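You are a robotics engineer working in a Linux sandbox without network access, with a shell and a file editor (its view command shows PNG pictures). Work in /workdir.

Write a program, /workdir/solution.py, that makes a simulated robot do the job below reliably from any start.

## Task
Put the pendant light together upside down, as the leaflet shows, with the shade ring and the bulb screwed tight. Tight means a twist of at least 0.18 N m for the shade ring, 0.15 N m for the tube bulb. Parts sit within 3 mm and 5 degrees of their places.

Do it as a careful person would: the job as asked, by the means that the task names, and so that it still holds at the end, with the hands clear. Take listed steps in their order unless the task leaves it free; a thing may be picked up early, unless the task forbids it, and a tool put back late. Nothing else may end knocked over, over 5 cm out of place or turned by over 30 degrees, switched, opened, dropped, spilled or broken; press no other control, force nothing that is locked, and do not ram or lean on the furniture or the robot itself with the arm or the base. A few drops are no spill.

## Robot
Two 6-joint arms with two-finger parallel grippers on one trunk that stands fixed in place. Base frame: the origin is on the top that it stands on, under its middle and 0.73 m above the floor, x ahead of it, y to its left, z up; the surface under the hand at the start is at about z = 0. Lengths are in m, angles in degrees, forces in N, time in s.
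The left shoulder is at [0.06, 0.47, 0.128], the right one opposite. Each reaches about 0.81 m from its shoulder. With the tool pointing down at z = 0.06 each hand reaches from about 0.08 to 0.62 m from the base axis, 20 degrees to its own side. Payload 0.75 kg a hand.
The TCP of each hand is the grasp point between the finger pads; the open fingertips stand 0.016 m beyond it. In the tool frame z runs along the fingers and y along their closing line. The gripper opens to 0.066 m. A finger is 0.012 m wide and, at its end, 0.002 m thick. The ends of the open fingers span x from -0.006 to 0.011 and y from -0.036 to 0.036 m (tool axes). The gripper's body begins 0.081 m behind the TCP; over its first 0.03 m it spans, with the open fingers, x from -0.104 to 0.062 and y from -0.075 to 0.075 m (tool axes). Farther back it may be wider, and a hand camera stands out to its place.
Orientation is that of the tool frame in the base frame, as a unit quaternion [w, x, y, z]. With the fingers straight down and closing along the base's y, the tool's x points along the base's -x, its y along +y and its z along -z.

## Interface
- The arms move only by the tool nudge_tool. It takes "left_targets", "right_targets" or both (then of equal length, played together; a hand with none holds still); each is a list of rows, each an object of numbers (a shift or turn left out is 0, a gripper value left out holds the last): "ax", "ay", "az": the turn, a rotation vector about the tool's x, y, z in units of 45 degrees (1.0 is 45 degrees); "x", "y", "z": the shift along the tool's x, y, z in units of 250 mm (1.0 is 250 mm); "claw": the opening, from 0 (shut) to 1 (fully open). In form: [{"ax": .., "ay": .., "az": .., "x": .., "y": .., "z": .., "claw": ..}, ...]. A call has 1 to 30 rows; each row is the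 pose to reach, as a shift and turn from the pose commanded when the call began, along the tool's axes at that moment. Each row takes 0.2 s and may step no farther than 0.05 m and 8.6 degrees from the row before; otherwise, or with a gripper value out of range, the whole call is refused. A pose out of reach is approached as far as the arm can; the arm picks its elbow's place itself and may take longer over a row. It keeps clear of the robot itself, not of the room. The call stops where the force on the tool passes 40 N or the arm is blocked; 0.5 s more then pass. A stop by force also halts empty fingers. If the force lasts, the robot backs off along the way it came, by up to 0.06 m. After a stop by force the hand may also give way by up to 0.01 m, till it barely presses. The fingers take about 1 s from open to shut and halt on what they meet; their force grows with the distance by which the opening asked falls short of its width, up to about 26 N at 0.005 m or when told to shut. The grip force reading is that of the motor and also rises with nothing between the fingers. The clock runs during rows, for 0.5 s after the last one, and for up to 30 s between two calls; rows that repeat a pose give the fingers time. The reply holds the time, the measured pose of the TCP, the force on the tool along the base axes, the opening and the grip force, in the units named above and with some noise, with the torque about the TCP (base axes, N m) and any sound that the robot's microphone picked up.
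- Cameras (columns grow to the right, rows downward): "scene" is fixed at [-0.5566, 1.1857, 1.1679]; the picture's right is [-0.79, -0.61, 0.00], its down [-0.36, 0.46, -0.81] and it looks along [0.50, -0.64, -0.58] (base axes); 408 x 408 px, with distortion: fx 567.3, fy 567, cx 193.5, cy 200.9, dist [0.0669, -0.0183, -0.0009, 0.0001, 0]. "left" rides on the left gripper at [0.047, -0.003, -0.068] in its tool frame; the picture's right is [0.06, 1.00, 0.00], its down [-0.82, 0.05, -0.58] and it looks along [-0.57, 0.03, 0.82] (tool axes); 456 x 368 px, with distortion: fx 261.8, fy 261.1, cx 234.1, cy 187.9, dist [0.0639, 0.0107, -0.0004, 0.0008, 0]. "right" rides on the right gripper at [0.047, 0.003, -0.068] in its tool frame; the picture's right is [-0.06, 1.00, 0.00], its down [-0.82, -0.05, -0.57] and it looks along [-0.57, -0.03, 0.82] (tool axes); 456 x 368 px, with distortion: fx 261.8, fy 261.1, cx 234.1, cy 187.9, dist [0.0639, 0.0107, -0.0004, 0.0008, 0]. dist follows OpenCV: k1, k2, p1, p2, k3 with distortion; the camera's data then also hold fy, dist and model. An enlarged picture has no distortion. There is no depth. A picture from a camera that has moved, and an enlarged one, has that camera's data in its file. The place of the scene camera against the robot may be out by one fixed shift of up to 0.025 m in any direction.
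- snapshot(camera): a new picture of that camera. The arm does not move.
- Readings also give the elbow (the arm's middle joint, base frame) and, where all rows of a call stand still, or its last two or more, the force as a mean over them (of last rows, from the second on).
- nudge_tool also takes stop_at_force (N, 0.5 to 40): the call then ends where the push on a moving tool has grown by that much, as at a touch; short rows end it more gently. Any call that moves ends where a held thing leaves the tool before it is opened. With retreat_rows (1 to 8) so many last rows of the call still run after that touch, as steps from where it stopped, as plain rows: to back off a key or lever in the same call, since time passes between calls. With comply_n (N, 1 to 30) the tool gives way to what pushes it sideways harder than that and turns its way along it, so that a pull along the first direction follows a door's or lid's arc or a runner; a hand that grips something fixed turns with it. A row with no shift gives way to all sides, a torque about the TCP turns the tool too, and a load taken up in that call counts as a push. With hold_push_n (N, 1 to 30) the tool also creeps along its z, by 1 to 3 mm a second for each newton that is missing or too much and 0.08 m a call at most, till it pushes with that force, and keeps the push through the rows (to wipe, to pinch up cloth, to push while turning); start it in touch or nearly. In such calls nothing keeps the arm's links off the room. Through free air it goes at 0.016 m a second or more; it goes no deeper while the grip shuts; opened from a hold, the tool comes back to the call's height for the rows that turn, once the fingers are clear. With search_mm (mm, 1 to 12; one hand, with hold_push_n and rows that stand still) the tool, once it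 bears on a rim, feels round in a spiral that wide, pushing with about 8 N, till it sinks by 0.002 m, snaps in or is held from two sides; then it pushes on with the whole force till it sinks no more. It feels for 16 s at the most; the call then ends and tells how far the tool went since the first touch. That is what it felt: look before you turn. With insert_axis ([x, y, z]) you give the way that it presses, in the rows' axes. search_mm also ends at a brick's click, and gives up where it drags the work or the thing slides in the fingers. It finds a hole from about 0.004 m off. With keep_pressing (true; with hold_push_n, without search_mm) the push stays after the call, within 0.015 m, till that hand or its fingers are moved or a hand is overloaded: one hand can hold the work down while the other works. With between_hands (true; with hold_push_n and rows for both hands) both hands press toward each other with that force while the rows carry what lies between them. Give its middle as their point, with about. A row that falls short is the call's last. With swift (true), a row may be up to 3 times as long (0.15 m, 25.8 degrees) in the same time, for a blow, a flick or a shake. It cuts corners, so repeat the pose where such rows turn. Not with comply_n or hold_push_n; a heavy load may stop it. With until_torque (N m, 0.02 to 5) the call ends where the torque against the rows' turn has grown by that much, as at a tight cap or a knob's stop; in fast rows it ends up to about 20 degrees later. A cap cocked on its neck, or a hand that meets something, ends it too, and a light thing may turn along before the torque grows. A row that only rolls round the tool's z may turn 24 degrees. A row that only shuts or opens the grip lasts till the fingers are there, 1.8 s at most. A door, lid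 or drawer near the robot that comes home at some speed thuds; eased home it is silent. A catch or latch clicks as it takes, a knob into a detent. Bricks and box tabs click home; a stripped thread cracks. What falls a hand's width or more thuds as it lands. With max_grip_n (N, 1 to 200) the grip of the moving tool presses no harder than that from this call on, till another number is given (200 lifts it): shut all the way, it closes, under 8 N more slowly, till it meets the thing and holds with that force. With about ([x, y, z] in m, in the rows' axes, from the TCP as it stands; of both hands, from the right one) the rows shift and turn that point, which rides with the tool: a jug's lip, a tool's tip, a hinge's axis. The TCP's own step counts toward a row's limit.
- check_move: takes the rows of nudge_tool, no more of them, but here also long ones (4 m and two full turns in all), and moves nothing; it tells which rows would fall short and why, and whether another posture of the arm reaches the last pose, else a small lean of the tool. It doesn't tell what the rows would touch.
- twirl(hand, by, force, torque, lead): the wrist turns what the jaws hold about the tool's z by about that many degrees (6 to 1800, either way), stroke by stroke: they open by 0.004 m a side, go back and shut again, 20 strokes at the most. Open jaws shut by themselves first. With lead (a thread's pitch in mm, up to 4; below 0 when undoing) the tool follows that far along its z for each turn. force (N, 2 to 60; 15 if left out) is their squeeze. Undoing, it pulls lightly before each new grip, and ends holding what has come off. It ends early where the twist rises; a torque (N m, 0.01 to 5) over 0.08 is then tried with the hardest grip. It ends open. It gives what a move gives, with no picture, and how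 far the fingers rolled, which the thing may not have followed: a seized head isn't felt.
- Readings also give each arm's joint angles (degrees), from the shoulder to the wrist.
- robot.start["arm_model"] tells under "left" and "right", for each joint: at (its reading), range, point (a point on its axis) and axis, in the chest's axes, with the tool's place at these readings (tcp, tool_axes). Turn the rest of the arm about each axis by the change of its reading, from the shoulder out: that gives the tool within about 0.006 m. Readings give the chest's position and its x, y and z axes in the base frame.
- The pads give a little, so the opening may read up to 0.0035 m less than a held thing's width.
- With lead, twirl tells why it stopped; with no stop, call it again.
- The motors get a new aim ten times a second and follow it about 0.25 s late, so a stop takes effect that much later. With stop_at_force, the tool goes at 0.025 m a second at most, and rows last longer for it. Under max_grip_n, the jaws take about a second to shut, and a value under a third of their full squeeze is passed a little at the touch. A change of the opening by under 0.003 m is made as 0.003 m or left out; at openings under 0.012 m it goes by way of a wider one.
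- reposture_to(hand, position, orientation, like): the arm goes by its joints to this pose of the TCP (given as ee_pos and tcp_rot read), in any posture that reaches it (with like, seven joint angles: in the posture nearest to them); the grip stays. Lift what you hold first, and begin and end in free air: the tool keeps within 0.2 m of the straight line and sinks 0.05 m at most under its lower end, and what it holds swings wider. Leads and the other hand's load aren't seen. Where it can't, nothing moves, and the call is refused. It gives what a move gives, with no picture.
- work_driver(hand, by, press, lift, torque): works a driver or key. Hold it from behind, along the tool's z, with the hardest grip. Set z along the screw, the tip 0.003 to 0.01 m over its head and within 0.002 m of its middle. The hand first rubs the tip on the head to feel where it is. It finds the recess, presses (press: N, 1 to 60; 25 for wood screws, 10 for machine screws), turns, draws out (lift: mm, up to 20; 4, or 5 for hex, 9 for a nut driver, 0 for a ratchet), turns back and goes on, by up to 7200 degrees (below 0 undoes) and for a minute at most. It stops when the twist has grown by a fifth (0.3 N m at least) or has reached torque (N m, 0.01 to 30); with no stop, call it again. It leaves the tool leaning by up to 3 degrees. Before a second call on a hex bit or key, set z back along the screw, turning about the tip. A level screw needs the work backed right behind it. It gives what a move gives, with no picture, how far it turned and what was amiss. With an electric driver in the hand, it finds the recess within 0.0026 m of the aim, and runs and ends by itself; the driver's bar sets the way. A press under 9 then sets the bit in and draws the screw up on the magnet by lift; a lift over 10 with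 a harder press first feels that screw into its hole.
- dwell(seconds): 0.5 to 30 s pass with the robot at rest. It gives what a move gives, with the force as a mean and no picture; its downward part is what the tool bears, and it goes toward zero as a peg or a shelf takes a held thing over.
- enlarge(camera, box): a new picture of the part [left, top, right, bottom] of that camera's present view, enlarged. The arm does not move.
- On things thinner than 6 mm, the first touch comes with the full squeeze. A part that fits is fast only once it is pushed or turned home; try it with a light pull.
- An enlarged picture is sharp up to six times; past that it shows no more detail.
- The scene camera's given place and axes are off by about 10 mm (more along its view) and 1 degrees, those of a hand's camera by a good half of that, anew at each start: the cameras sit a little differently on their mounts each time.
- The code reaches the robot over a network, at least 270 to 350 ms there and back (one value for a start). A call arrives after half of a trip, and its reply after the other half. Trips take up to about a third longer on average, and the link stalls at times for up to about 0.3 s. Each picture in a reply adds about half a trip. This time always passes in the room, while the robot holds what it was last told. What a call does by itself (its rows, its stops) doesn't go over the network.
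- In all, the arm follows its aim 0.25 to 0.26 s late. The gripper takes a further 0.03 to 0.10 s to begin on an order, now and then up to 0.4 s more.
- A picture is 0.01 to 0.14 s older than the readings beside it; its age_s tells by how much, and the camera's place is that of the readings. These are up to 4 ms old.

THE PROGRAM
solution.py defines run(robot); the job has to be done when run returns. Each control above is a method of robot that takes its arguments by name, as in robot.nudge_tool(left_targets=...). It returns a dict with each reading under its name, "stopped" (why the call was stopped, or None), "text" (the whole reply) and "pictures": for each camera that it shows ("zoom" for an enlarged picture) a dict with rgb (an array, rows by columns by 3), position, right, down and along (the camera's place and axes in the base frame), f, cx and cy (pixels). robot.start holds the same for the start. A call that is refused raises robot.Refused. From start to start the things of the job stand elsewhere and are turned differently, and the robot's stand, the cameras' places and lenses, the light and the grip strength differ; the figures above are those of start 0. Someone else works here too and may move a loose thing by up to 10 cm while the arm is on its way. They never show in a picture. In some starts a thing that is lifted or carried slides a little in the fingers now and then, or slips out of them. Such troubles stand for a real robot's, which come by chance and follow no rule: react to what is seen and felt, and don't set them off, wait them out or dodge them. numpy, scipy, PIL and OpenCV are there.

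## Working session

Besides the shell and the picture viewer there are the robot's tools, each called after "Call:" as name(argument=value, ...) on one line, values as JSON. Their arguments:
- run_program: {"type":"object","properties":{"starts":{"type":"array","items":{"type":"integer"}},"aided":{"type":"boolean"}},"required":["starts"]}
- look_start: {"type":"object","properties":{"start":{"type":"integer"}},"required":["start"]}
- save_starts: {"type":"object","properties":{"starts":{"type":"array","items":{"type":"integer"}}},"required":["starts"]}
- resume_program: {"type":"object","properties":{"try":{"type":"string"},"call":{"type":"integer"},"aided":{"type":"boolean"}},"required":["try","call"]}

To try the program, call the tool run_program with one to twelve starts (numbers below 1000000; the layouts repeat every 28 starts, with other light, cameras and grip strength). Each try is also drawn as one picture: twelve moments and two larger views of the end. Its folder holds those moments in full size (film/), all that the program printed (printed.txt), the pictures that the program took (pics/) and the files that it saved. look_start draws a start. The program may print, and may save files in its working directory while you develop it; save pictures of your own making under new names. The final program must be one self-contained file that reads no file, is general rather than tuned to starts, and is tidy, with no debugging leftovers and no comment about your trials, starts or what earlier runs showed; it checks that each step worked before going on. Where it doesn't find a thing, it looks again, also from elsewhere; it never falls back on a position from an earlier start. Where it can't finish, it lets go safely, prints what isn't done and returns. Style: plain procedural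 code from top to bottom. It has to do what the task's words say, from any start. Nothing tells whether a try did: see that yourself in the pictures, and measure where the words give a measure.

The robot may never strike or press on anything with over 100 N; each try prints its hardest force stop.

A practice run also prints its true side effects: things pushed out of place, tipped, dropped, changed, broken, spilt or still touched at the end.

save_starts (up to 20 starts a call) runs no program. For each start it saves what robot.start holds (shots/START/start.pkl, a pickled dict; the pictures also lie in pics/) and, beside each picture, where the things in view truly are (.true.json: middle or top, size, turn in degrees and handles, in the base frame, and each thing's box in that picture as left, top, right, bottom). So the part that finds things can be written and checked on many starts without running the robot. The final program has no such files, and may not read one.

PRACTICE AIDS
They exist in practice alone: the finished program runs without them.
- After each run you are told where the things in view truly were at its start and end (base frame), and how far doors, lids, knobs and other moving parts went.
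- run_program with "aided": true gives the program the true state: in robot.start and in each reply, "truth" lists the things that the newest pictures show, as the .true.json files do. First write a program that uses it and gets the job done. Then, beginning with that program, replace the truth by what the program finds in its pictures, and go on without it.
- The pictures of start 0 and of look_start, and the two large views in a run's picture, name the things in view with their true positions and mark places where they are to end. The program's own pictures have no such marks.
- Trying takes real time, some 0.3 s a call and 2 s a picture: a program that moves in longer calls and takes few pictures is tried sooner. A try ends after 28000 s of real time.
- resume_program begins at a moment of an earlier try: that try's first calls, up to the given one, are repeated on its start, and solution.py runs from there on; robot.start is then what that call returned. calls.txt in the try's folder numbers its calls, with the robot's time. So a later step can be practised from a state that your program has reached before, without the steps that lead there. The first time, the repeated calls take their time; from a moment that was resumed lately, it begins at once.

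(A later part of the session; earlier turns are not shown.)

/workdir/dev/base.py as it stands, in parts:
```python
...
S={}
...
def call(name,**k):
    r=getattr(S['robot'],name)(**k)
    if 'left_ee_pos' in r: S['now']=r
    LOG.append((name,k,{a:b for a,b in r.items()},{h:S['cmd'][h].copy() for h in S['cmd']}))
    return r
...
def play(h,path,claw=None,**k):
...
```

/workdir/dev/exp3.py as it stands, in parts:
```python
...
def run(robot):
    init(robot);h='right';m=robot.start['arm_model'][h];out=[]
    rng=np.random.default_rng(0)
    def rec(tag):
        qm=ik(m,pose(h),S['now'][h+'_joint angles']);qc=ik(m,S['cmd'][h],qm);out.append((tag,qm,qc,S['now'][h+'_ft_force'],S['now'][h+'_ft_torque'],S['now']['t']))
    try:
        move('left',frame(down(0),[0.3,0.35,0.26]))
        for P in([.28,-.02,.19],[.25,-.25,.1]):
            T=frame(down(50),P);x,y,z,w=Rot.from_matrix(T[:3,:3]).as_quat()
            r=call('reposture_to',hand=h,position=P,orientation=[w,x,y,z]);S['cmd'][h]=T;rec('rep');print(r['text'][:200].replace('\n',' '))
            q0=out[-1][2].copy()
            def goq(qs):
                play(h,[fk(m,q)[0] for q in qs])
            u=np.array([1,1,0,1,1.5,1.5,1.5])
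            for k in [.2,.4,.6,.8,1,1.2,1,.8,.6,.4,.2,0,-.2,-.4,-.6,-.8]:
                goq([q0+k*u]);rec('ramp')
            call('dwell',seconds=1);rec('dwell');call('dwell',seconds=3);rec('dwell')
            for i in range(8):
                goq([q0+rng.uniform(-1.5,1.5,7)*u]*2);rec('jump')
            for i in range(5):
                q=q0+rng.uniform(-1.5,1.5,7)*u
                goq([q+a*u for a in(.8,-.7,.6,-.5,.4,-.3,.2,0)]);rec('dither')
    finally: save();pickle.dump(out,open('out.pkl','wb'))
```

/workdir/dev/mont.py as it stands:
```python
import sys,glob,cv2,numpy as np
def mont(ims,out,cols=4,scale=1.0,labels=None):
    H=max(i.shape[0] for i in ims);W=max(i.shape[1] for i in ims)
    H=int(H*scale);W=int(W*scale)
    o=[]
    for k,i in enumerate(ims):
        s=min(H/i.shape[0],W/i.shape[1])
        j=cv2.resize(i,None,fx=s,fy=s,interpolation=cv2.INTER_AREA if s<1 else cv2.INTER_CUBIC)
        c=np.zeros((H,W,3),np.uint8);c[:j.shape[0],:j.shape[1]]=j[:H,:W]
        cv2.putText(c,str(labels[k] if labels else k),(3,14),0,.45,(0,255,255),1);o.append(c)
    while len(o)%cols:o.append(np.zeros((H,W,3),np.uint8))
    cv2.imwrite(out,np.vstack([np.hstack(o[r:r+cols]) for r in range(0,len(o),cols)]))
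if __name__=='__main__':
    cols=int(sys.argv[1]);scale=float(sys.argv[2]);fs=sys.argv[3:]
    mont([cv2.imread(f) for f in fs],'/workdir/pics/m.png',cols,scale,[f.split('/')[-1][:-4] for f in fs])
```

Call:
run_program(starts=[2])

```text
start 2: the program ran to its end; ended at 96 s after 65 calls; force stops 0; side effects: none; picture: runs/008_start2/film.png
truly, at the start (base frame, m): brass collar middle [0.189, -0.159, 0.018], turned -102.0 degrees; enamel shade middle [0.292, 0.27, 0.034], turned -109.0 degrees; fibre washer middle [0.375, -0.15, 0.022], turned -90.0 degrees; shade ring middle [0.297, -0.285, 0.019], turned -103.0 degrees; tube bulb middle [0.178, -0.066, 0.034], turned 136.0 degrees; pendant body middle [0.315, -0.01, 0.077], turned -90.0 degrees; light kit board middle [0.315, -0.01, 0.017], turned -90.0 degrees
truly, at the end (base frame, m): brass collar middle [0.189, -0.159, 0.018], turned -102.0 degrees; enamel shade middle [0.292, 0.27, 0.034], turned -109.0 degrees; fibre washer middle [0.375, -0.15, 0.022], turned -90.0 degrees; shade ring middle [0.297, -0.285, 0.019], turned -103.0 degrees; tube bulb middle [0.178, -0.066, 0.034], turned 136.0 degrees; pendant body middle [0.315, -0.01, 0.077], turned -90.0 degrees; light kit board middle [0.315, -0.01, 0.017], turned -90.0 degrees; leaflet middle [0.568, 0.37, 0.133], turned -90.0 degrees
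t: 4.7 left_ee_pos: [0.3029, 0.3512, 0.2588] left_tcp_rot: [-0.004, 0.0, 1.0, -0.006] left_ft_force: [2.3, -1.7, 0.2] left_ft_torque: [0.01, 0.02, 0.04] left_grip_width: 0.066 left_gripper_force: 0.0 
t: 51.5 left_ee_pos: [0.3022, 0.3526, 0.2586] left_tcp_rot: [-0.004, -0.001, 1.0, -0.007] left_ft_force: [-0.5, -1.2, 0.2] left_ft_torque: [-0.04, 0.0, 0.06] left_grip_width: 0.066 left_gripper_force:
```

```bash
cd /workdir; python3 - <<'E'
import pickle,numpy as np
np.set_printoptions(precision=2,suppress=True,linewidth=200)
J=[0,1,3,4,5,6]
o=pickle.load(open('runs/008_start2/out.pkl','rb'))
for i,(tag,qm,qc,f,t,tt) in enumerate(o):
    if tag=='rep':q0=qc;print(qc)
    if i>32 and tag=='ramp' and i%2: continue
    print(tag[:4],'cmd',(qc-q0)[J],'c-m',(qc-qm)[J],f)
E
```

```text
[63.94 30.29  0.   53.43  0.02 96.31 13.89]
rep cmd [0. 0. 0. 0. 0. 0.] c-m [ 0.07 -0.21 -1.45 -0.1   0.26 -0.4 ] [-3.7, -5.4, -1.7]
ramp cmd [0.2 0.2 0.2 0.3 0.3 0.3] c-m [ 0.34 -0.38 -0.94 -0.09  0.26 -0.05] [-2.2, -4.0, -1.6]
ramp cmd [0.4 0.4 0.4 0.6 0.6 0.6] c-m [ 0.3  -0.31 -0.81 -0.09  0.42  0.13] [-0.4, -2.0, -0.7]
ramp cmd [0.6 0.6 0.6 0.9 0.9 0.9] c-m [ 0.35 -0.36 -0.8  -0.06  0.49  0.11] [-0.2, -1.9, -0.3]
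ramp cmd [0.8 0.8 0.8 1.2 1.2 1.2] c-m [ 0.18 -0.41 -0.45  0.2   0.32  0.02] [0.4, -1.8, -0.7]
ramp cmd [1.  1.  1.  1.5 1.5 1.5] c-m [ 0.37 -0.47 -0.29 -0.11  0.22  0.05] [0.0, 0.6, 1.2]
ramp cmd [1.2 1.2 1.2 1.8 1.8 1.8] c-m [ 0.12 -0.23 -0.6   0.2   0.52 -0.09] [0.9, 0.3, 2.1]
ramp cmd [1.  1.  1.  1.5 1.5 1.5] c-m [-0.1  -0.47 -0.91  0.08  0.21 -0.24] [-0.1, -1.1, -0.2]
ramp cmd [0.8 0.8 0.8 1.2 1.2 1.2] c-m [-0.25 -0.76 -0.92 -0.25  0.3  -0.54] [0.4, 0.6, 0.6]
ramp cmd [0.6 0.6 0.6 0.9 0.9 0.9] c-m [-0.44 -0.89 -0.95 -0.14  0.02 -0.13] [-3.4, -4.6, -2.3]
ramp cmd [0.4 0.4 0.4 0.6 0.6 0.6] c-m [-0.56 -1.03 -0.96  0.16  0.18 -0.2 ] [-0.4, 0.9, -0.3]
ramp cmd [0.2 0.2 0.2 0.3 0.3 0.3] c-m [-0.4  -1.23 -1.15 -0.23  0.09 -0.4 ] [-1.2, -2.2, -1.8]
ramp cmd [ 0. -0.  0. -0. -0.  0.] c-m [-0.36 -1.39 -1.11 -0.36  0.43 -0.33] [1.8, 5.1, 0.7]
ramp cmd [-0.2 -0.2 -0.2 -0.3 -0.3 -0.3] c-m [-0.38 -1.61 -0.6  -0.15  0.05 -0.15] [1.3, 2.8, 0.7]
ramp cmd [-0.4 -0.4 -0.4 -0.6 -0.6 -0.6] c-m [-0.26 -1.8  -0.61 -0.45 -0.27 -0.03] [-0.8, -1.6, -1.6]
ramp cmd [-0.6 -0.6 -0.6 -0.9 -0.9 -0.9] c-m [-0.43 -1.84 -0.71 -0.13  0.14 -0.25] [2.0, 6.7, 1.8]
ramp cmd [-0.8 -0.8 -0.8 -1.2 -1.2 -1.2] c-m [-0.27 -1.9  -0.9  -0.3   0.03 -0.03] [1.2, 2.5, 0.5]
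dwel cmd [-0.8 -0.8 -0.8 -1.2 -1.2 -1.2] c-m [-0.22 -1.87 -0.86 -0.39  0.03  0.02] [0.6, 2.3, -0.1]
dwel cmd [-0.8 -0.8 -0.8 -1.2 -1.2 -1.2] c-m [-0.24 -1.78 -0.84 -0.32  0.01 -0.1 ] [0.3, 2.6, -0.4]
jump cmd [ 0.41 -0.69 -1.45  1.41  1.86  0.48] c-m [ 0.1  -1.62 -0.59  0.21 -0.07 -0.04] [-0.5, -3.1, -3.1]
jump cmd [ 0.69  0.13  0.95 -2.24  1.61 -2.1 ] c-m [ 0.3  -0.88 -0.3  -0.16  0.2  -0.27] [1.3, 1.6, 2.0]
jump cmd [ 0.69 -0.97  0.12 -0.9  -0.35 -2.12] c-m [ 0.25 -1.56 -1.24 -0.03  0.48 -0.28] [3.2, 6.3, 0.6]
jump cmd [-1.13  0.51  0.35 -0.52  2.24  2.16] c-m [-0.11 -0.   -1.28 -0.01  0.85  0.41] [0.7, 0.3, 0.9]
jump cmd [ 0.56  0.45 -0.33 -1.64  1.    0.11] c-m [ 0.11 -0.69 -0.87 -0.15 -0.02 -0.48] [-3.2, -6.8, -2.4]
jump cmd [-0.57 -0.04  1.3  -0.64  0.32 -0.8 ] c-m [-0.5  -1.19 -0.25  0.24  0.26 -0.45] [1.5, 3.9, 1.2]
jump cmd [ 0.28 -0.49  1.17 -1.23  0.55 -1.87] c-m [ 0.24 -1.58 -0.71 -0.01  0.25 -0.32] [3.5, 6.1, 0.5]
jump cmd [ 1.    0.86  1.13 -1.99 -0.74 -1.57] c-m [ 0.34 -0.54 -0.59 -0.29 -0.28  0.01] [-2.5, -4.8, -0.8]
dith cmd [-0.15  0.89 -1.34 -0.43 -1.36 -1.84] c-m [-0.22 -1.   -0.3  -0.24 -0.08  0.06] [-0.1, 1.1, 0.1]
dith cmd [ 0.24 -0.6  -0.9   1.99 -0.61 -1.78] c-m [-0.15 -1.43 -0.46  0.17 -0.12  0.01] [1.3, 3.8, 0.7]
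dith cmd [ 0.39  1.28  1.36 -0.   -0.34  0.54] c-m [-0.01 -0.53 -0.91 -0.15  0.32  0.09] [2.4, 2.3, 2.4]
dith cmd [ 1.49  1.35  0.77 -0.01  0.13  1.29] c-m [-0.06 -0.82 -0.49 -0.1  -0.26  0.2 ] [-3.7, -6.6, -1.4]
dith cmd [-0.26  0.7   1.3  -1.73  1.03  1.92] c-m [-0.09 -1.36 -0.82 -0.2  -0.11 -0.19] [-2.0, -2.6, -2.4]
[ 49.17  -7.09   0.   123.48   0.    63.65  -0.87]
rep cmd [0. 0. 0. 0. 0. 0.] c-m [-0.43 -1.34  0.11  0.11 -0.2  -0.43] [1.7, 3.1, 0.1]
ramp cmd [0.4 0.4 0.4 0.6 0.6 0.6] c-m [ 0.07 -0.62 -0.1   0.27  0.11 -0.03] [2.1, 2.4, 0.3]
ramp cmd [0.8 0.8 0.8 1.2 1.2 1.2] c-m [ 0.49 -0.16 -0.28 -0.07  0.23  0.54] [0.1, 1.1, -0.1]
ramp cmd [1.2 1.2 1.2 1.8 1.8 1.8] c-m [ 0.39 -0.08 -0.28  0.06  0.22  0.34] [0.8, 0.0, 1.9]
ramp cmd [0.8 0.8 0.8 1.2 1.2 1.2] c-m [-0.08 -0.54 -0.5  -0.07 -0.45 -0.03] [-1.4, -2.2, -1.5]
ramp cmd [0.4 0.4 0.4 0.6 0.6 0.6] c-m [ 0.04 -0.99 -0.77 -0.31 -0.26  0.09] [-0.7, 0.0, -2.3]
ramp cmd [ 0. -0.  0.  0.  0.  0.] c-m [-0.25 -1.17 -0.62  0.04 -0.36 -0.06] [-1.1, -0.5, -1.7]
ramp cmd [-0.4 -0.4 -0.4 -0.6 -0.6 -0.6] c-m [-0.08 -0.84 -0.59 -0.06 -0.31  0.05] [0.1, 1.5, -2.3]
ramp cmd [-0.8 -0.8 -0.8 -1.2 -1.2 -1.2] c-m [-0.43 -0.94 -0.77  0.01 -0.06 -0.2 ] [0.1, 1.0, -1.8]
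dwel cmd [-0.8 -0.8 -0.8 -1.2 -1.2 -1.2] c-m [-0.35 -0.87 -0.76 -0.06  0.02 -0.08] [0.1, 1.5, -1.7]
dwel cmd [-0.8 -0.8 -0.8 -1.2 -1.2 -1.2] c-m [-0.43 -0.85 -0.66  0.16  0.06 -0.26] [0.4, 1.1, -1.0]
jump cmd [ 1.4  -1.46  1.44  2.06 -1.58  2.13] c-m [ 0.66 -1.16  0.22  0.02 -0.18  0.64] [2.6, 1.7, 0.0]
jump cmd [ 1.17  0.97 -0.8   1.36  1.91 -1.05] c-m [ 0.37 -0.44 -0.54 -0.1  -0.13 -0.5 ] [-1.7, -3.0, 0.0]
jump cmd [ 0.12 -0.17 -1.38  1.04  0.51 -2.12] c-m [-0.15 -1.25 -0.75 -0.03 -0.12 -0.32] [-0.2, 1.1, -2.8]
jump cmd [ 0.66 -1.45  0.04  1.93 -1.95  1.54] c-m [ 0.38 -1.28  0.28  0.26 -0.41  0.17] [2.8, 1.6, 0.0]
jump cmd [-1.3  -0.47  1.4   0.28 -1.09 -1.16] c-m [-0.08 -0.25  0.13 -0.23 -0.22  0.08] [0.5, 2.0, 1.3]
jump cmd [ 1.16 -0.82 -0.64  0.39  0.24  1.39] c-m [ 0.63 -0.6  -0.65 -0.12 -0.14  0.88] [-1.2, -2.7, -1.9]
jump cmd [ 0.18 -0.63  0.95  0.57  2.07 -0.59] c-m [-0.35 -0.46  0.26  0.12 -0.25 -0.46] [0.4, 1.7, 1.9]
jump cmd [ 0.16  0.28 -1.06 -0.42  1.84 -2.06] c-m [-0.35 -0.12 -0.71  0.16 -0.34 -0.71] [-3.7, -2.6, -0.9]
dith cmd [ 0.97 -0.25 -1.47 -0.61 -1.9   0.69] c-m [ 0.02 -0.77 -0.43  0.01 -0.15  0.02] [0.9, 1.0, -0.5]
dith cmd [-0.68  0.61 -1.12  1.64 -1.98 -0.54] c-m [ 0.   -0.37 -0.48  0.11 -0.17  0.14] [0.3, 0.3, 0.7]
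dith cmd [-0.21 -0.03  0.83 -0.86 -1.04  1.63] c-m [ 0.18 -0.92 -0.06  0.04 -0.26  0.12] [2.0, 2.7, -0.4]
dith cmd [ 1.14  0.03  1.48 -0.83 -1.43  1.71] c-m [ 0.32 -0.8  -0.46 -0.04 -0.13  0.21] [-1.9, -1.4, -0.4]
dith cmd [ 0.94  0.5   1.28  1.12  1.62 -1.14] c-m [ 0.01 -0.49 -0.41 -0.1  -0.11  0.07] [0.6, 1.1, -0.8]
```

```bash
cd /workdir; python3 - <<'E'
s=open('dev/exp3.py').read()
a=s.index("            for k in [.2")
b=s.index("    finally")
s=s[:a]+'''            for d in([0,.004,0],[0,0,-.004],[0,-.01,0],[0,0,.02]):
                T=S['cmd'][h].copy();T[:3,3]+=d;play(h,[T]);print('step',d,'cmd',np.round(T[:3,3]*1000,1))
                for i in range(4):
                    r=S['now'];print('  ',r['t'],np.round((np.array(r[h+'_ee_pos'])-T[:3,3])*1000,1),r[h+'_tcp_rot'],r[h+'_joint angles'],r[h+'_ft_force'])
                    if i<3: call('dwell',seconds=.5)
'''+s[b:]
s=s.replace(";print(r['text'][:200].replace('\\n',' '))","").replace("for P in([.28,-.02,.19],[.25,-.25,.1])","for P in([.28,-.02,.19],)")
open('dev/exp4.py','w').write(s)
E
cat dev/base.py dev/exp4.py > solution.py
```

```text
(no output)
```

Call:
run_program(starts=[2], aided=true)

```text
start 2: the program ran to its end; ended at 25 s after 18 calls; force stops 0; side effects: none; picture: runs/009_start2/film.png
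truly, at the start (base frame, m): brass collar middle [0.189, -0.159, 0.018], turned -102.0 degrees; enamel shade middle [0.292, 0.27, 0.034], turned -109.0 degrees; fibre washer middle [0.375, -0.15, 0.022], turned -90.0 degrees; shade ring middle [0.297, -0.285, 0.019], turned -103.0 degrees; tube bulb middle [0.178, -0.066, 0.034], turned 136.0 degrees; pendant body middle [0.315, -0.01, 0.077], turned -90.0 degrees; light kit board middle [0.315, -0.01, 0.017], turned -90.0 degrees
truly, at the end (base frame, m): brass collar middle [0.189, -0.159, 0.018], turned -102.0 degrees; enamel shade middle [0.292, 0.27, 0.034], turned -109.0 degrees; fibre washer middle [0.375, -0.15, 0.022], turned -90.0 degrees; shade ring middle [0.297, -0.285, 0.019], turned -103.0 degrees; tube bulb middle [0.178, -0.066, 0.034], turned 136.0 degrees; pendant body middle [0.315, -0.01, 0.077], turned -90.0 degrees; light kit board middle [0.315, -0.01, 0.017], turned -90.0 degrees; leaflet middle [0.568, 0.37, 0.133], turned -90.0 degrees
step [0, 0.004, 0] cmd [280. -16. 190.]
   5.7 [ 1.2 -3.3 -9.6] [-0.011, -0.419, 0.908, -0.008] [63.9, 31.8, 0.0, 52.8, 0.0, 97.0, 14.3] [-3.2, -6.3, -2.8]
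   7.1 [ 1.1 -3.  -9.3] [-0.01, -0.42, 0.908, -0.009] [63.9, 31.9, 0.0, 52.5, 0.0, 97.2, 14.3] [-2.4, -5.6, -2.7]
   8.4 [ 1.  -2.8 -9.2] [-0.01, -0.42, 0.908, -0.009] [63.9, 31.9, 0.0, 52.5, 0.0, 97.2, 14.3] [-2.5, -6.3, -2.6]
   9.7 [ 0.7 -2.7 -9.1] [-0.01, -0.42, 0.908, -0.009] [63.9, 31.9, 0.0, 52.5, 0.0, 97.2, 14.3] [-1.5, -5.3, -2.7]
step [0, 0, -0.004] cmd [280. -16. 186.]
   10.7 [ 1.4 -0.8 -6.2] [-0.007, -0.419, 0.908, -0.006] [63.9, 32.0, 0.0, 52.6, 0.0, 96.5, 14.3] [0.4, 1.7, 1.5]
   12.0 [ 1.2 -1.1 -6.8] [-0.008, -0.419, 0.908, -0.007] [64.0, 32.0, 0.0, 52.7, 0.0, 96.4, 14.3] [1.3, 1.4, 2.4]
   13.3 [ 1.1 -1.1 -7.1] [-0.008, -0.419, 0.908, -0.007] [64.0, 32.0, 0.0, 52.7, 0.0, 96.4, 14.3] [1.1, 1.1, 0.8]
   14.6 [ 1.2 -1.1 -7.7] [-0.008, -0.42, 0.907, -0.006] [64.0, 32.0, 0.0, 52.8, 0.0, 96.4, 14.3] [0.9, 1.0, 1.3]
step [0, -0.01, 0] cmd [280. -26. 186.]
   15.6 [ -2.5   2.  -17.2] [-0.016, -0.423, 0.906, -0.013] [64.0, 30.8, 0.0, 56.6, 0.0, 95.0, 14.0] [3.6, 6.9, 1.7]
   16.9 [ -2.5   1.6 -17.3] [-0.016, -0.423, 0.906, -0.013] [64.0, 30.8, 0.0, 56.8, 0.0, 94.9, 14.0] [3.6, 8.4, 1.0]
   18.2 [ -2.5   1.5 -17.2] [-0.016, -0.423, 0.906, -0.013] [64.0, 30.7, 0.0, 56.8, 0.0, 94.9, 14.0] [3.2, 6.7, 1.0]
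   19.6 [ -2.3   1.5 -16.9] [-0.016, -0.423, 0.906, -0.013] [64.0, 30.7, 0.0, 56.8, 0.0, 94.9, 13.9] [3.3, 6.3, 2.3]
step [0, 0, 0.02] cmd [280. -26. 206.]
   20.6 [ -2.9   0.5 -14.6] [-0.014, -0.423, 0.906, -0.011] [64.0, 30.6, 0.0, 52.7, 0.0, 98.8, 13.9] [-2.6, -3.6, -2.2]
   21.9 [ -2.5   0.2 -14. ] [-0.014, -0.423, 0.906, -0.011] [63.9, 30.6, 0.0, 52.6, 0.0, 98.9, 13.8] [-0.6, -1.0, -1.2]
   23.2 [ -2.4   0.2 -13.8] [-0.013, -0.423, 0.906, -0.011] [63.9, 30.6, 0.0, 52.6, 0.0, 98.9, 13.8] [-1.8, -1.7, -0.9]
   24.5 [ -2.3   0.2 -13.6] [-0.013, -0.423, 0.906, -0.011] [63.9, 30.6, 0.0, 52.5, 0.0, 98.9, 13.8] [-1.8, -0.9, -1.4]
```

```bash
cd /workdir; cat > dev/motion.py <<'E'
import numpy as np, cv2, time, pickle, os
from scipy.spatial.transform import Rotation
np.set_printoptions(precision=2,suppress=True,linewidth=200)
inv=np.linalg.inv
norm=np.linalg.norm
S={}
LOG=[]
ARM={}
J=[0,1,3,4,5,6]
def call(name,**k):
    r=getattr(S['robot'],name)(**k)
    if 'left_ee_pos' in r: S['now']=r
    LOG.append((name,k,dict(r)))
    return r
def save():pickle.dump(LOG,open('log.pkl','wb'))
def truth(name):
    for e in LOG[::-1]:
        for t in e[2].get('truth',[]):
            if t['name']==name:return t
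def frame(R=np.eye(3),p=(0,0,0)):
    T=np.eye(4);T[:3,:3]=R;T[:3,3]=p;return T
def rot(v): return cv2.Rodrigues(np.asarray(v,float))[0]
def rotvec(R): return Rotation.from_matrix(R).as_rotvec()
def ap(T,P): return P@T[:3,:3].T+T[:3,3]
def step(v): return frame(rot(v[3:6]),v[:3])
def shifted(T,d): return frame(T[:3,:3],T[:3,3]+d)
def down(yaw=0,pitch=0):
    return rot([0,0,np.radians(yaw)])@np.diag([-1.,1,-1])@rot([0,np.radians(pitch),0])
def forward(h,q,jac=False):
    a=ARM[h];T=np.eye(4);ax=[];pt=[]
    for u,p,t in zip(a['axis'],a['point'],q-a['at']):
        ax.append(T[:3,:3]@u);pt.append(ap(T,p));R=rot(u*t);T=T@frame(R,p-R@p)
    T=T@a['tool']
    if not jac: return T
    return T,np.c_[np.cross(ax,T[:3,3]-pt),ax].T
def solve(h,T,q):
    q=q.copy()
    for i in range(40):
        F,Jm=forward(h,q,True);e=np.r_[T[:3,3]-F[:3,3],rotvec(T[:3,:3]@F[:3,:3].T)]
        if norm(e)<2e-5: break
        d=Jm.T@np.linalg.solve(Jm@Jm.T+1e-5*np.eye(6),e);q+=d*min(1,.4/abs(d).max())
    return q,norm(e)<1e-3
def read_pose(h):
    w,x,y,z=S['now'][h+'_tcp_rot']
    return frame(Rotation.from_quat([x,y,z,w]).as_matrix(),S['now'][h+'_ee_pos'])
def joints(h): return solve(h,read_pose(h),np.radians(S['now'][h+'_joint angles'])[J])[0]
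def tool(h): return forward(h,joints(h)+ARM[h]['off'])
def seed(h,T):
    a=ARM[h];d=T[:3,3]-.2*T[:3,2]-a['point'][1];az=np.arctan2(d[1],d[0])
    q=np.array([az*a['axis'][0][2],.2,1.4,0,1.2,0]);F=forward(h,q)
    F=frame(rot(np.cross(F[:3,2],T[:3,2]))@F[:3,:3]);ang=rotvec(F[:3,:3].T@T[:3,:3])[2]
    q[5]=ang*np.sign(a['axis'][5]@a['tool'][:3,2]);return q
def posture(h,T):
    q,ok=solve(h,T,seed(h,T));q=q-ARM[h]['off'];q[5]=(q[5]+np.pi)%(2*np.pi)-np.pi
    return q,ok
def init(robot):
    S['robot']=robot;S['now']=st=robot.start;LOG.append(('start',{},dict(st)))
    for h in('left','right'):
        m=st['arm_model'][h];ax=np.array(m['axis'])[J];c=np.array(st['chest position'])
        ARM[h]=dict(axis=ax/norm(ax,axis=1)[:,None],point=np.array(m['point'])[J]+c,at=np.radians(m['at'])[J],range=np.radians(m['range'])[J],
          tool=frame(Rotation.from_matrix(np.array(m['tool_axes']).T).as_matrix(),m['tcp']+c),off=np.zeros(6),lag=np.zeros(6),dirn=np.zeros(6))
        ARM[h]['aim']=joints(h)
def row(C,T,claw=None):
    D=inv(C)@T;v=np.r_[D[:3,3]/.25,np.degrees(rotvec(D[:3,:3]))/45]
    r=dict(zip(('x','y','z','ax','ay','az'),map(float,v)))
    if claw is not None:r['claw']=claw
    return r
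def play(h,path,claw=None,**k):
    "path: read-space command poses"
    a=ARM[h];q0=joints(h)
    for i in range(0,len(path),28):
        C=forward(h,a['aim']);part=path[i:i+28]
        r=call('nudge_tool',**{h+'_targets':[row(C,T,claw) for T in part]},**k)
        for T in part:a['aim']=solve(h,T,a['aim'])[0]
        if r['stopped']:
            print('stopped',r['stopped']);a['aim']=joints(h)+a['lag'];break
    return r
def line(h,q1,stride=.03,turn=7):
    q0=ARM[h]['aim'];A=forward(h,q0);B=forward(h,q1)
    n=int(max(1,np.ceil(norm(B[:3,3]-A[:3,3])/stride)))
    while True:
        path=[frame(forward(h,q0+(q1-q0)*k/n)[:3,:3],A[:3,3]+(B[:3,3]-A[:3,3])*k/n) for k in range(n+1)]
        worst=max(np.degrees(norm(rotvec(a[:3,:3].T@b[:3,:3]))) for a,b in zip(path,path[1:]))
        if worst<=turn: return path[1:]
        n=max(n+1,int(n*worst/turn))
BAND=np.radians([.3,.5,.3,.1,.2,.3])
SAG=np.radians([0,-.8,-.5,0,0,0])
def go(h,T,claw=None,stride=.03,**k):
    q,ok=posture(h,T);a=ARM[h]
    if not ok: print('UNREACHABLE',T[:3,3])
    d=np.clip((q-joints(h))/np.radians(.4),-1,1)
    keep=a['aim']-joints(h)
    lag=np.where(abs(d)>.99,SAG+BAND*d,keep)
    a['dirn']=np.where(abs(d)>.99,d,a['dirn']);a['lag']=SAG
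    return play(h,line(h,q+lag,stride),claw,**k)
def settle(h,T,tol=.0007,tolz=.0015,n=6,verbose=False):
    q,ok=posture(h,T);a=ARM[h]
    for i in range(n):
        F=tool(h);e=T[:3,3]-F[:3,3];ang=np.degrees(norm(rotvec(T[:3,:3]@F[:3,:3].T)[:2]))
        dq=q-joints(h)
        if verbose:print('   settle',i,e*1000,round(ang,2),np.degrees(dq))
        if norm(e[:2])<tol and abs(e[2])<tolz and ang<.6: return True
        flip=(np.sign(dq)!=a['dirn'])&(abs(dq)>np.radians([.05,.12,.12,.3,.3,.6]))
        a['dirn']=np.where(flip,np.sign(dq),a['dirn'])
        play(h,line(h,a['aim']+dq+flip*np.sign(dq)*BAND*1.2))
    return False
def grip(h,claw,**k):
    C=forward(h,ARM[h]['aim']);return play(h,[C],claw,**k)
def snap(c):return call('snapshot',camera=c)['pictures'][c]
def zoom(c,box):return call('enlarge',camera=c,box=[float(b) for b in box])['pictures']['zoom']
def rep(h,tag,*names):
    r=S['now'];print(tag,'t',r['t'],'tcp',tool(h)[:3,3]*1000,'F',r[h+'_ft_force'],'w',r[h+'_grip_width'],r[h+'_gripper_force'],[(truth(n)['centre'],truth(n)['tilt'],truth(n)['yaw']) for n in names])
def extra(r):
    return [l for l in r['text'].split('\n') if not l.startswith(('left_','right_','chest','t:'))]
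E
cat > dev/exp5.py <<'E'
def run(robot):
    init(robot)
    ARM['right']['off']=np.radians([-0.69,-0.37,0.26,1.85,0.16,3.09]);ARM['left']['off']=np.radians([1.47,-0.3,0.11,-2.71,-1.45,-2.58])
    b=np.array(truth('pendant body')['centre'])
    try:
        go('left',frame(down(-30),[0.25,0.37,0.24]))
        h='right';n='brass collar';c=truth(n)['centre'];R=down(10)
        T=frame(R,[c[0],c[1],.08]);go(h,T);settle(h,T,verbose=True);snap(h)
        T=frame(R,[c[0],c[1],.031]);go(h,T,stride=.015);settle(h,T,verbose=True);snap(h);rep(h,'down',n)
        r=grip(h,0,max_grip_n=15);rep(h,'grip',n);print(extra(r))
        go(h,frame(R,[c[0],c[1],.19]));rep(h,'up',n);snap(h)
        R=down(60);T=frame(R,[b[0],b[1],.19]);go(h,T);settle(h,T,verbose=True);rep(h,'over',n);snap(h)
        for z in(.168,.162,.157,.152,.145,.135,.128,.124):
            T=frame(R,[b[0],b[1],z]);go(h,T,stride=.005);rep(h,'z%.3f'%z,n)
            if z>.16:settle(h,T,verbose=True);rep(h,'z',n);snap(h)
        r=grip(h,1);rep(h,'open',n);print(extra(r))
        go(h,frame(R,[b[0],b[1],.2]));rep(h,'up',n);snap(h)
        go(h,frame(down(40),[.2,-.33,.24]))
        h='left';n='enamel shade';c=np.array(truth(n)['centre']);u=np.array([.06,.47,0])-b;u[2]=0;u/=norm(u)
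        R=down(np.degrees(np.arctan2(u[1],u[0]))-90);p=c+u*.094
        T=frame(R,[p[0],p[1],.1]);go(h,T,claw=.4);settle(h,T);snap(h)
        T=frame(R,[p[0],p[1],.058]);go(h,T,stride=.015);settle(h,T);snap(h);rep(h,'down',n)
        r=grip(h,0,max_grip_n=200);rep(h,'grip',n)
        go(h,frame(R,[p[0],p[1],.09]),stride=.01);rep(h,'up',n);snap(h);snap('scene')
        go(h,frame(R,[p[0],p[1],.22]),stride=.02);rep(h,'up',n);snap(h);zoom('scene',[110,150,280,320])
        call('dwell',seconds=5);rep(h,'wait',n)
    finally: save()
E
cat dev/motion.py dev/exp5.py > solution.py
```

```text
(no output)
```

Call:
run_program(starts=[0], aided=true)

```text
start 0: the program ran to its end; ended at 87 s after 60 calls; force stops 0; side effects: pd body is still touched; pd shade is still touched; picture: runs/010_start0/film.png
truly, at the start (base frame, m): brass collar middle [0.272, -0.264, 0.018], turned 95.0 degrees; enamel shade middle [0.287, 0.24, 0.034], turned 14.0 degrees; fibre washer middle [0.325, -0.15, 0.022], turned -90.0 degrees; shade ring middle [0.414, -0.275, 0.019], turned 67.0 degrees; tube bulb middle [0.408, -0.18, 0.034], turned 105.0 degrees; pendant body middle [0.265, -0.01, 0.077], turned -90.0 degrees; light kit board middle [0.265, -0.01, 0.017], turned -90.0 degrees; leaflet middle [0.518, 0.37, 0.133], turned -90.0 degrees
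truly, at the end (base frame, m): brass collar middle [0.271, -0.264, 0.018], turned 94.0 degrees; enamel shade middle [0.287, 0.247, 0.197], turned 14.0 degrees; fibre washer middle [0.324, -0.149, 0.022], turned -90.0 degrees; shade ring middle [0.414, -0.275, 0.019], turned 67.0 degrees; tube bulb middle [0.4, -0.153, 0.034], turned 108.0 degrees; pendant body middle [0.197, -0.333, 0.16], turned -110.0 degrees; leaflet middle [0.518, 0.37, 0.133], turned -90.0 degrees; light kit board middle [0.265, -0.01, 0.017], turned -90.0 degrees
162.49] F [3.4, 7.6, 2.1] w 0.0 20.7 [([0.271, -0.264, 0.018], 0, 94.0)]
   settle 0 [-0.49 -0.1   5.51] 0.13 [ 0.02 -0.14 -0.82  0.06  0.84  0.04]
   settle 1 [0.44 2.   1.6 ] 0.78 [ 0.04 -0.17 -0.02  0.02 -0.59  0.09]
   settle 2 [-0.69  0.11 -0.09] 0.29 [ 0.04 -0.3   0.52  0.09 -0.5   0.1 ]
z t 32.6 tcp [265.69 -10.11 168.09] F [-1.1, -2.7, -1.6] w 0.0 20.7 [([0.271, -0.264, 0.018], 0, 94.0)]
z0.162 t 34.6 tcp [266.1  -9.2 159.8] F [3.8, 5.3, 0.4] w 0.0 20.4 [([0.271, -0.264, 0.018], 0, 94.0)]
   settle 0 [-1.1 -0.8  2.2] 0.2 [ 0.08 -0.11 -0.23  0.    0.55  0.07]
   settle 1 [0.52 0.79 1.9 ] 0.47 [-0.   -0.17 -0.08 -0.04 -0.22  0.  ]
   settle 2 [ 1.03  0.79 -0.12] 0.41 [ 0.02 -0.01  0.04 -0.23 -0.36  0.03]
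   settle 3 [ 0.21 -0.8  -0.11] 0.23 [ 0.   -0.01  0.04 -0.16  0.14  0.01]
   settle 4 [-0.59 -0.48 -1.56] 0.39 [-0.05  0.11  0.12  0.23  0.1  -0.04]
   settle 5 [-0.48 -0.38 -1.66] 0.39 [-0.06  0.14  0.08  0.23  0.1  -0.05]
z t 41.0 tcp [263.87 -11.09 162.5 ] F [-0.9, -1.5, 0.2] w 0.0 20.2 [([0.271, -0.264, 0.018], 0, 94.0)]
z0.157 t 42.7 tcp [264.79  -9.2  158.  ] F [1.1, 3.3, 2.2] w 0.0 20.4 [([0.271, -0.264, 0.018], 0, 94.0)]
z0.152 t 43.9 tcp [264.99  -9.59 151.7 ] F [1.4, 3.0, 3.2] w 0.0 20.1 [([0.271, -0.264, 0.018], 0, 94.0)]
z0.145 t 45.2 tcp [265.81  -9.19 146.49] F [0.4, 1.1, 2.7] w 0.0 20.3 [([0.271, -0.264, 0.018], 0, 94.0)]
z0.135 t 46.5 tcp [265.73  -8.38 138.89] F [1.1, 6.3, 9.9] w 0.0 20.9 [([0.271, -0.264, 0.018], 0, 94.0)]
z0.128 t 47.9 tcp [265.74  -8.29 138.88] F [-0.9, -0.6, 16.1] w 0.0 20.0 [([0.271, -0.264, 0.018], 0, 94.0)]
z0.124 t 48.9 tcp [265.74  -8.29 138.88] F [0.3, 0.3, 19.5] w 0.0 20.3 [([0.271, -0.264, 0.018], 0, 94.0)]
open t 54.7 tcp [265.84  -8.2  138.98] F [-0.9, 0.7, 20.2] w 0.0 0.0 [([0.271, -0.264, 0.018], 0, 94.0)]
["right joints allow a turn about the tool's z of: [170.0, -170.0]"]
up t 57.0 tcp [267.26  -9.34 189.24] F [2.2, 3.3, -3.0] w 0.0198 0.1 [([0.271, -0.264, 0.018], 0, 94.0)]
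down t 71.5 tcp [249.98 326.61  58.77] F [1.5, -0.5, 2.3] w 0.0259 0.2 [([0.287, 0.24, 0.034], 0, 14.0)]
grip t 74.2 tcp [248.98 326.24  58.34] F [0.8, 1.3, 3.0] w 0.0026 26.4 [([0.285, 0.242, 0.034], 0, 14.0)]
up t 76.5 tcp [249.61 325.4   91.5 ] F [-0.3, -0.6, -4.4] w 0.0026 26.3 [([0.285, 0.241, 0.066], 1, 13.0)]
up t 80.3 tcp [248.62 330.33 220.76] F [-0.5, -0.3, -4.7] w 0.0026 26.4 [([0.286, 0.247, 0.195], 1, 14.0)]
wait t 87.1 tcp [249.51 330.22 222.2 ] F [-0.7, 0.1, -3.8] w 0.0026 26.3 [([0.287, 0.247, 0.197], 1, 14.0)]
```

```bash
cd /workdir; d=$(ls -d runs/* | tail -1); head -c 3500 $d/printed.txt; python3 dev/mont.py 5 0.85 $(ls $d/pics/*.png | tail -n +4)
```

```text
   settle 0 [ -4.77  -4.21 -10.63] 1.87 [ 0.04  1.08  1.09  0.03 -0.3   0.04]
   settle 1 [-0.43 -0.22 -0.03] 0.36 [-0.22 -0.06  0.08  0.42  0.01  0.25]
   settle 0 [-3.82 -5.71 -8.3 ] 1.43 [-0.29  0.83  0.98  0.04 -0.38  0.12]
   settle 1 [ 0.01  1.91 -0.02] 0.05 [ 0.28  0.24 -0.31 -0.03  0.11  0.25]
   settle 2 [0.22 2.21 2.27] 0.45 [ 0.25 -0.29 -0.19  0.06  0.04 -0.19]
   settle 3 [0.8  1.01 2.16] 0.38 [ 0.06 -0.3  -0.15 -0.06  0.08 -0.07]
   settle 4 [0.81 0.46 1.1 ] 0.24 [-0.21 -0.02 -0.25  0.31  0.25 -0.23]
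   settle 5 [-0.2  -1.26 -0.43] 0.04 [-0.13 -0.09  0.22 -0.03 -0.1  -0.04]
down t 14.2 tcp [ 273.33 -262.34   32.14] F [2.8, 3.2, -1.6] w 0.0659 0.1 [([0.272, -0.264, 0.018], 0, 95.0)]
grip t 16.3 tcp [ 273.42 -263.11   33.24] F [1.3, 1.4, -0.1] w 0.0518 15.1 [([0.272, -0.263, 0.018], 0, 95.0)]
["right joints allow a turn about the tool's z of: [140.0, -200.0]"]
stopped stopped in row 5 (right hand): the held thing left the tool; the commanded pose is now the measured one
up t 18.4 tcp [ 271.69 -265.32  137.22] F [-0.2, 0.6, -4.0] w 0.0208 0.1 [([0.271, -0.264, 0.018], 0, 94.0)]
   settle 0 [3.34 2.82 7.19] 0.83 [-0.16  0.5  -2.23 -0.14  0.91 -0.44]
   settle 1 [-0.63 -0.75 -0.93] 0.19 [ 0.1  -0.38  0.82 -0.18 -0.51  0.54]
   settle 2 [-3.04 -1.63 -0.97] 0.54 [ 0.08 -0.46  0.96  0.4  -0.14  0.49]
   settle 3 [-0.62 -0.76  4.  ] 0.29 [-0.01 -0.41 -0.07  0.1   0.21  0.18]
   settle 4 [ 0.58 -0.76  2.37] 0.2 [-0.02 -0.14 -0.22 -0.19  0.27 -0.43]
   settle 5 [1.3  1.14 1.39] 0.48 [-0.07  0.02 -0.3  -0.03 -0.19 -0.46]
over t 27.9 tcp [264.31  -9.95 191.21] F [0.6, 0.7, -1.4] w 0.0 21.0 [([0.271, -0.264, 0.018], 0, 94.0)]
z0.168 t 30.6 tcp [265.49  -9.9  162.49] F [3.4, 7.6, 2.1] w 0.0 20.7 [([0.271, -0.264, 0.018], 0, 94.0)]
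   settle 0 [-0.49 -0.1   5.51] 0.13 [ 0.02 -0.14 -0.82  0.06  0.84  0.04]
   settle 1 [0.44 2.   1.6 ] 0.78 [ 0.04 -0.17 -0.02  0.02 -0.59  0.09]
   settle 2 [-0.69  0.11 -0.09] 0.29 [ 0.04 -0.3   0.52  0.09 -0.5   0.1 ]
z t 32.6 tcp [265.69 -10.11 168.09] F [-1.1, -2.7, -1.6] w 0.0 20.7 [([0.271, -0.264, 0.018], 0, 94.0)]
z0.162 t 34.6 tcp [266.1  -9.2 159.8] F [3.8, 5.3, 0.4] w 0.0 20.4 [([0.271, -0.264, 0.018], 0, 94.0)]
   settle 0 [-1.1 -0.8  2.2] 0.2 [ 0.08 -0.11 -0.23  0.    0.55  0.07]
   settle 1 [0.52 0.79 1.9 ] 0.47 [-0.   -0.17 -0.08 -0.04 -0.22  0.  ]
   settle 2 [ 1.03  0.79 -0.12] 0.41 [ 0.02 -0.01  0.04 -0.23 -0.36  0.03]
   settle 3 [ 0.21 -0.8  -0.11] 0.23 [ 0.   -0.01  0.04 -0.16  0.14  0.01]
   settle 4 [-0.59 -0.48 -1.56] 0.39 [-0.05  0.11  0.12  0.23  0.1  -0.04]
   settle 5 [-0.48 -0.38 -1.66] 0.39 [-0.06  0.14  0.08  0.23  0.1  -0.05]
z t 41.0 tcp [263.87 -11.09 162.5 ] F [-0.9, -1.5, 0.2] w 0.0 20.2 [([0.271, -0.264, 0.018], 0, 94.0)]
z0.157 t 42.7 tcp [264.79  -9.2  158.  ] F [1.1, 3.3, 2.2] w 0.0 20.4 [([0.271, -0.264, 0.018], 0, 94.0)]
z0.152 t 43.9 tcp [264.99  -9.59 151.7 ] F [1.4, 3.0, 3.2] w 0.0 20.1 [([0.271, -0.264, 0.018], 0, 94.0)]
z0.145 t 45.2 tcp [265.81  -9.19 146.49] F [0.4, 1.1, 2.7] w 0.0 20.3 [([0.271, -0.264, 0.018], 0, 94.0)]
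z0.135 t 46.5 tcp [265.73  -8.38 138.89] F [1.1, 6.3, 9.9] w 0.0 20.9 [([0.271, -0.264, 0.018], 0, 94.0)]
z0.128 t 47.9 tcp [265.74  -8.29 138.88] F [-0.9, -0.6, 16.1] w 0.0 20.0 [([0.271, -0.264, 0.018], 0, 94.0)]
z0.124 t 48.9 tcp [265.74  -8.29 138.88] F [0.3, 0.3, 19.5] w 0.0 20.3 [([0.271, -0.264, 0.018], 0, 94.0)]
open t 54.7 tcp [265.84  -8.2  138.98] F [-0.9, 0.7, 20.2] w 0.0 0.0 [([0.271, -0.264, 0.018], 0, 94.0)]
["right joints allow 
```

View /workdir/pics/m.png

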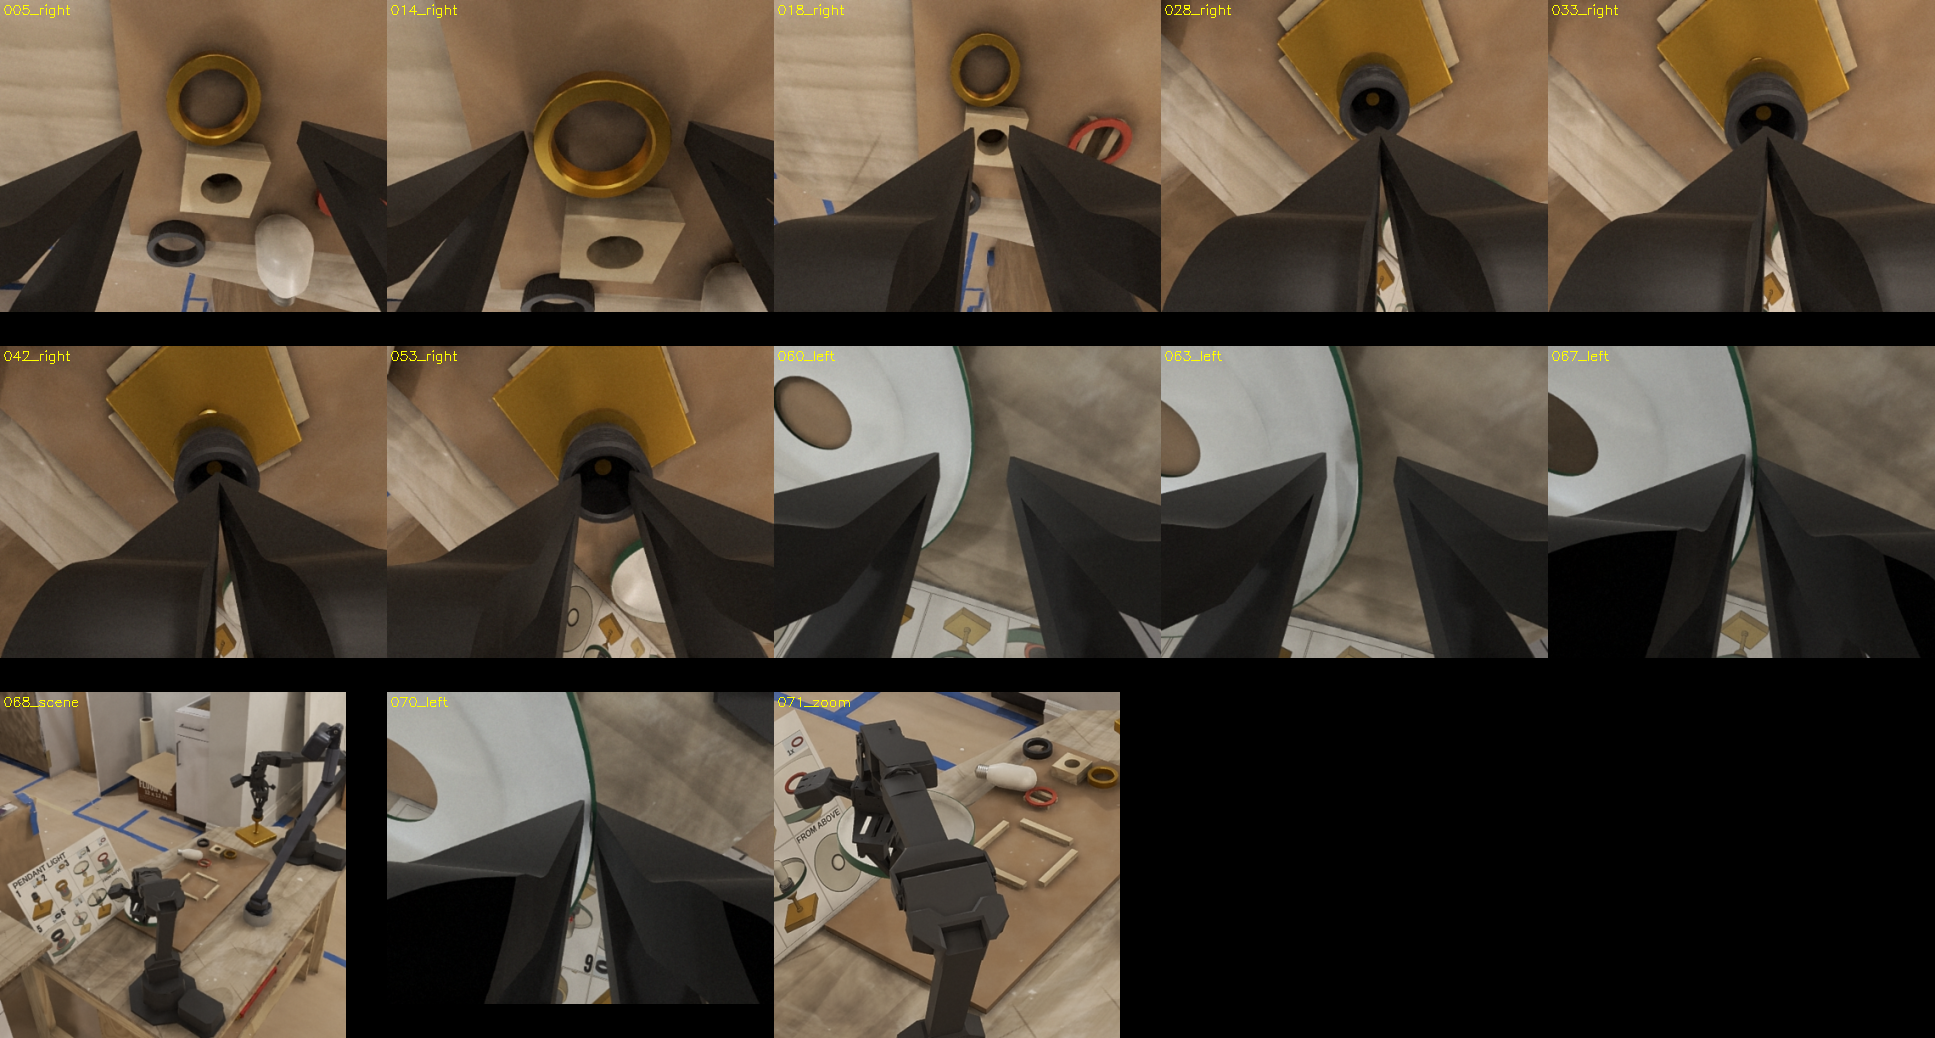

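```bash
cd /workdir; python3 - <<'E'
import cv2,numpy as np,glob,sys
sys.path.insert(0,'dev')
from mont import mont
fs=['runs/010_start0/pics/014_right.png','runs/005_start0/pics/048_right.png','runs/010_start0/pics/063_left.png','runs/005_start0/pics/033_right.png']
ims=[]
for f in fs:
    i=cv2.imread(f).astype(np.float32);i=(255*(i/255)**.55).astype(np.uint8);ims.append(i)
mont(ims,'pics/m.png',2,2)
E
```

```text
(no output)
```

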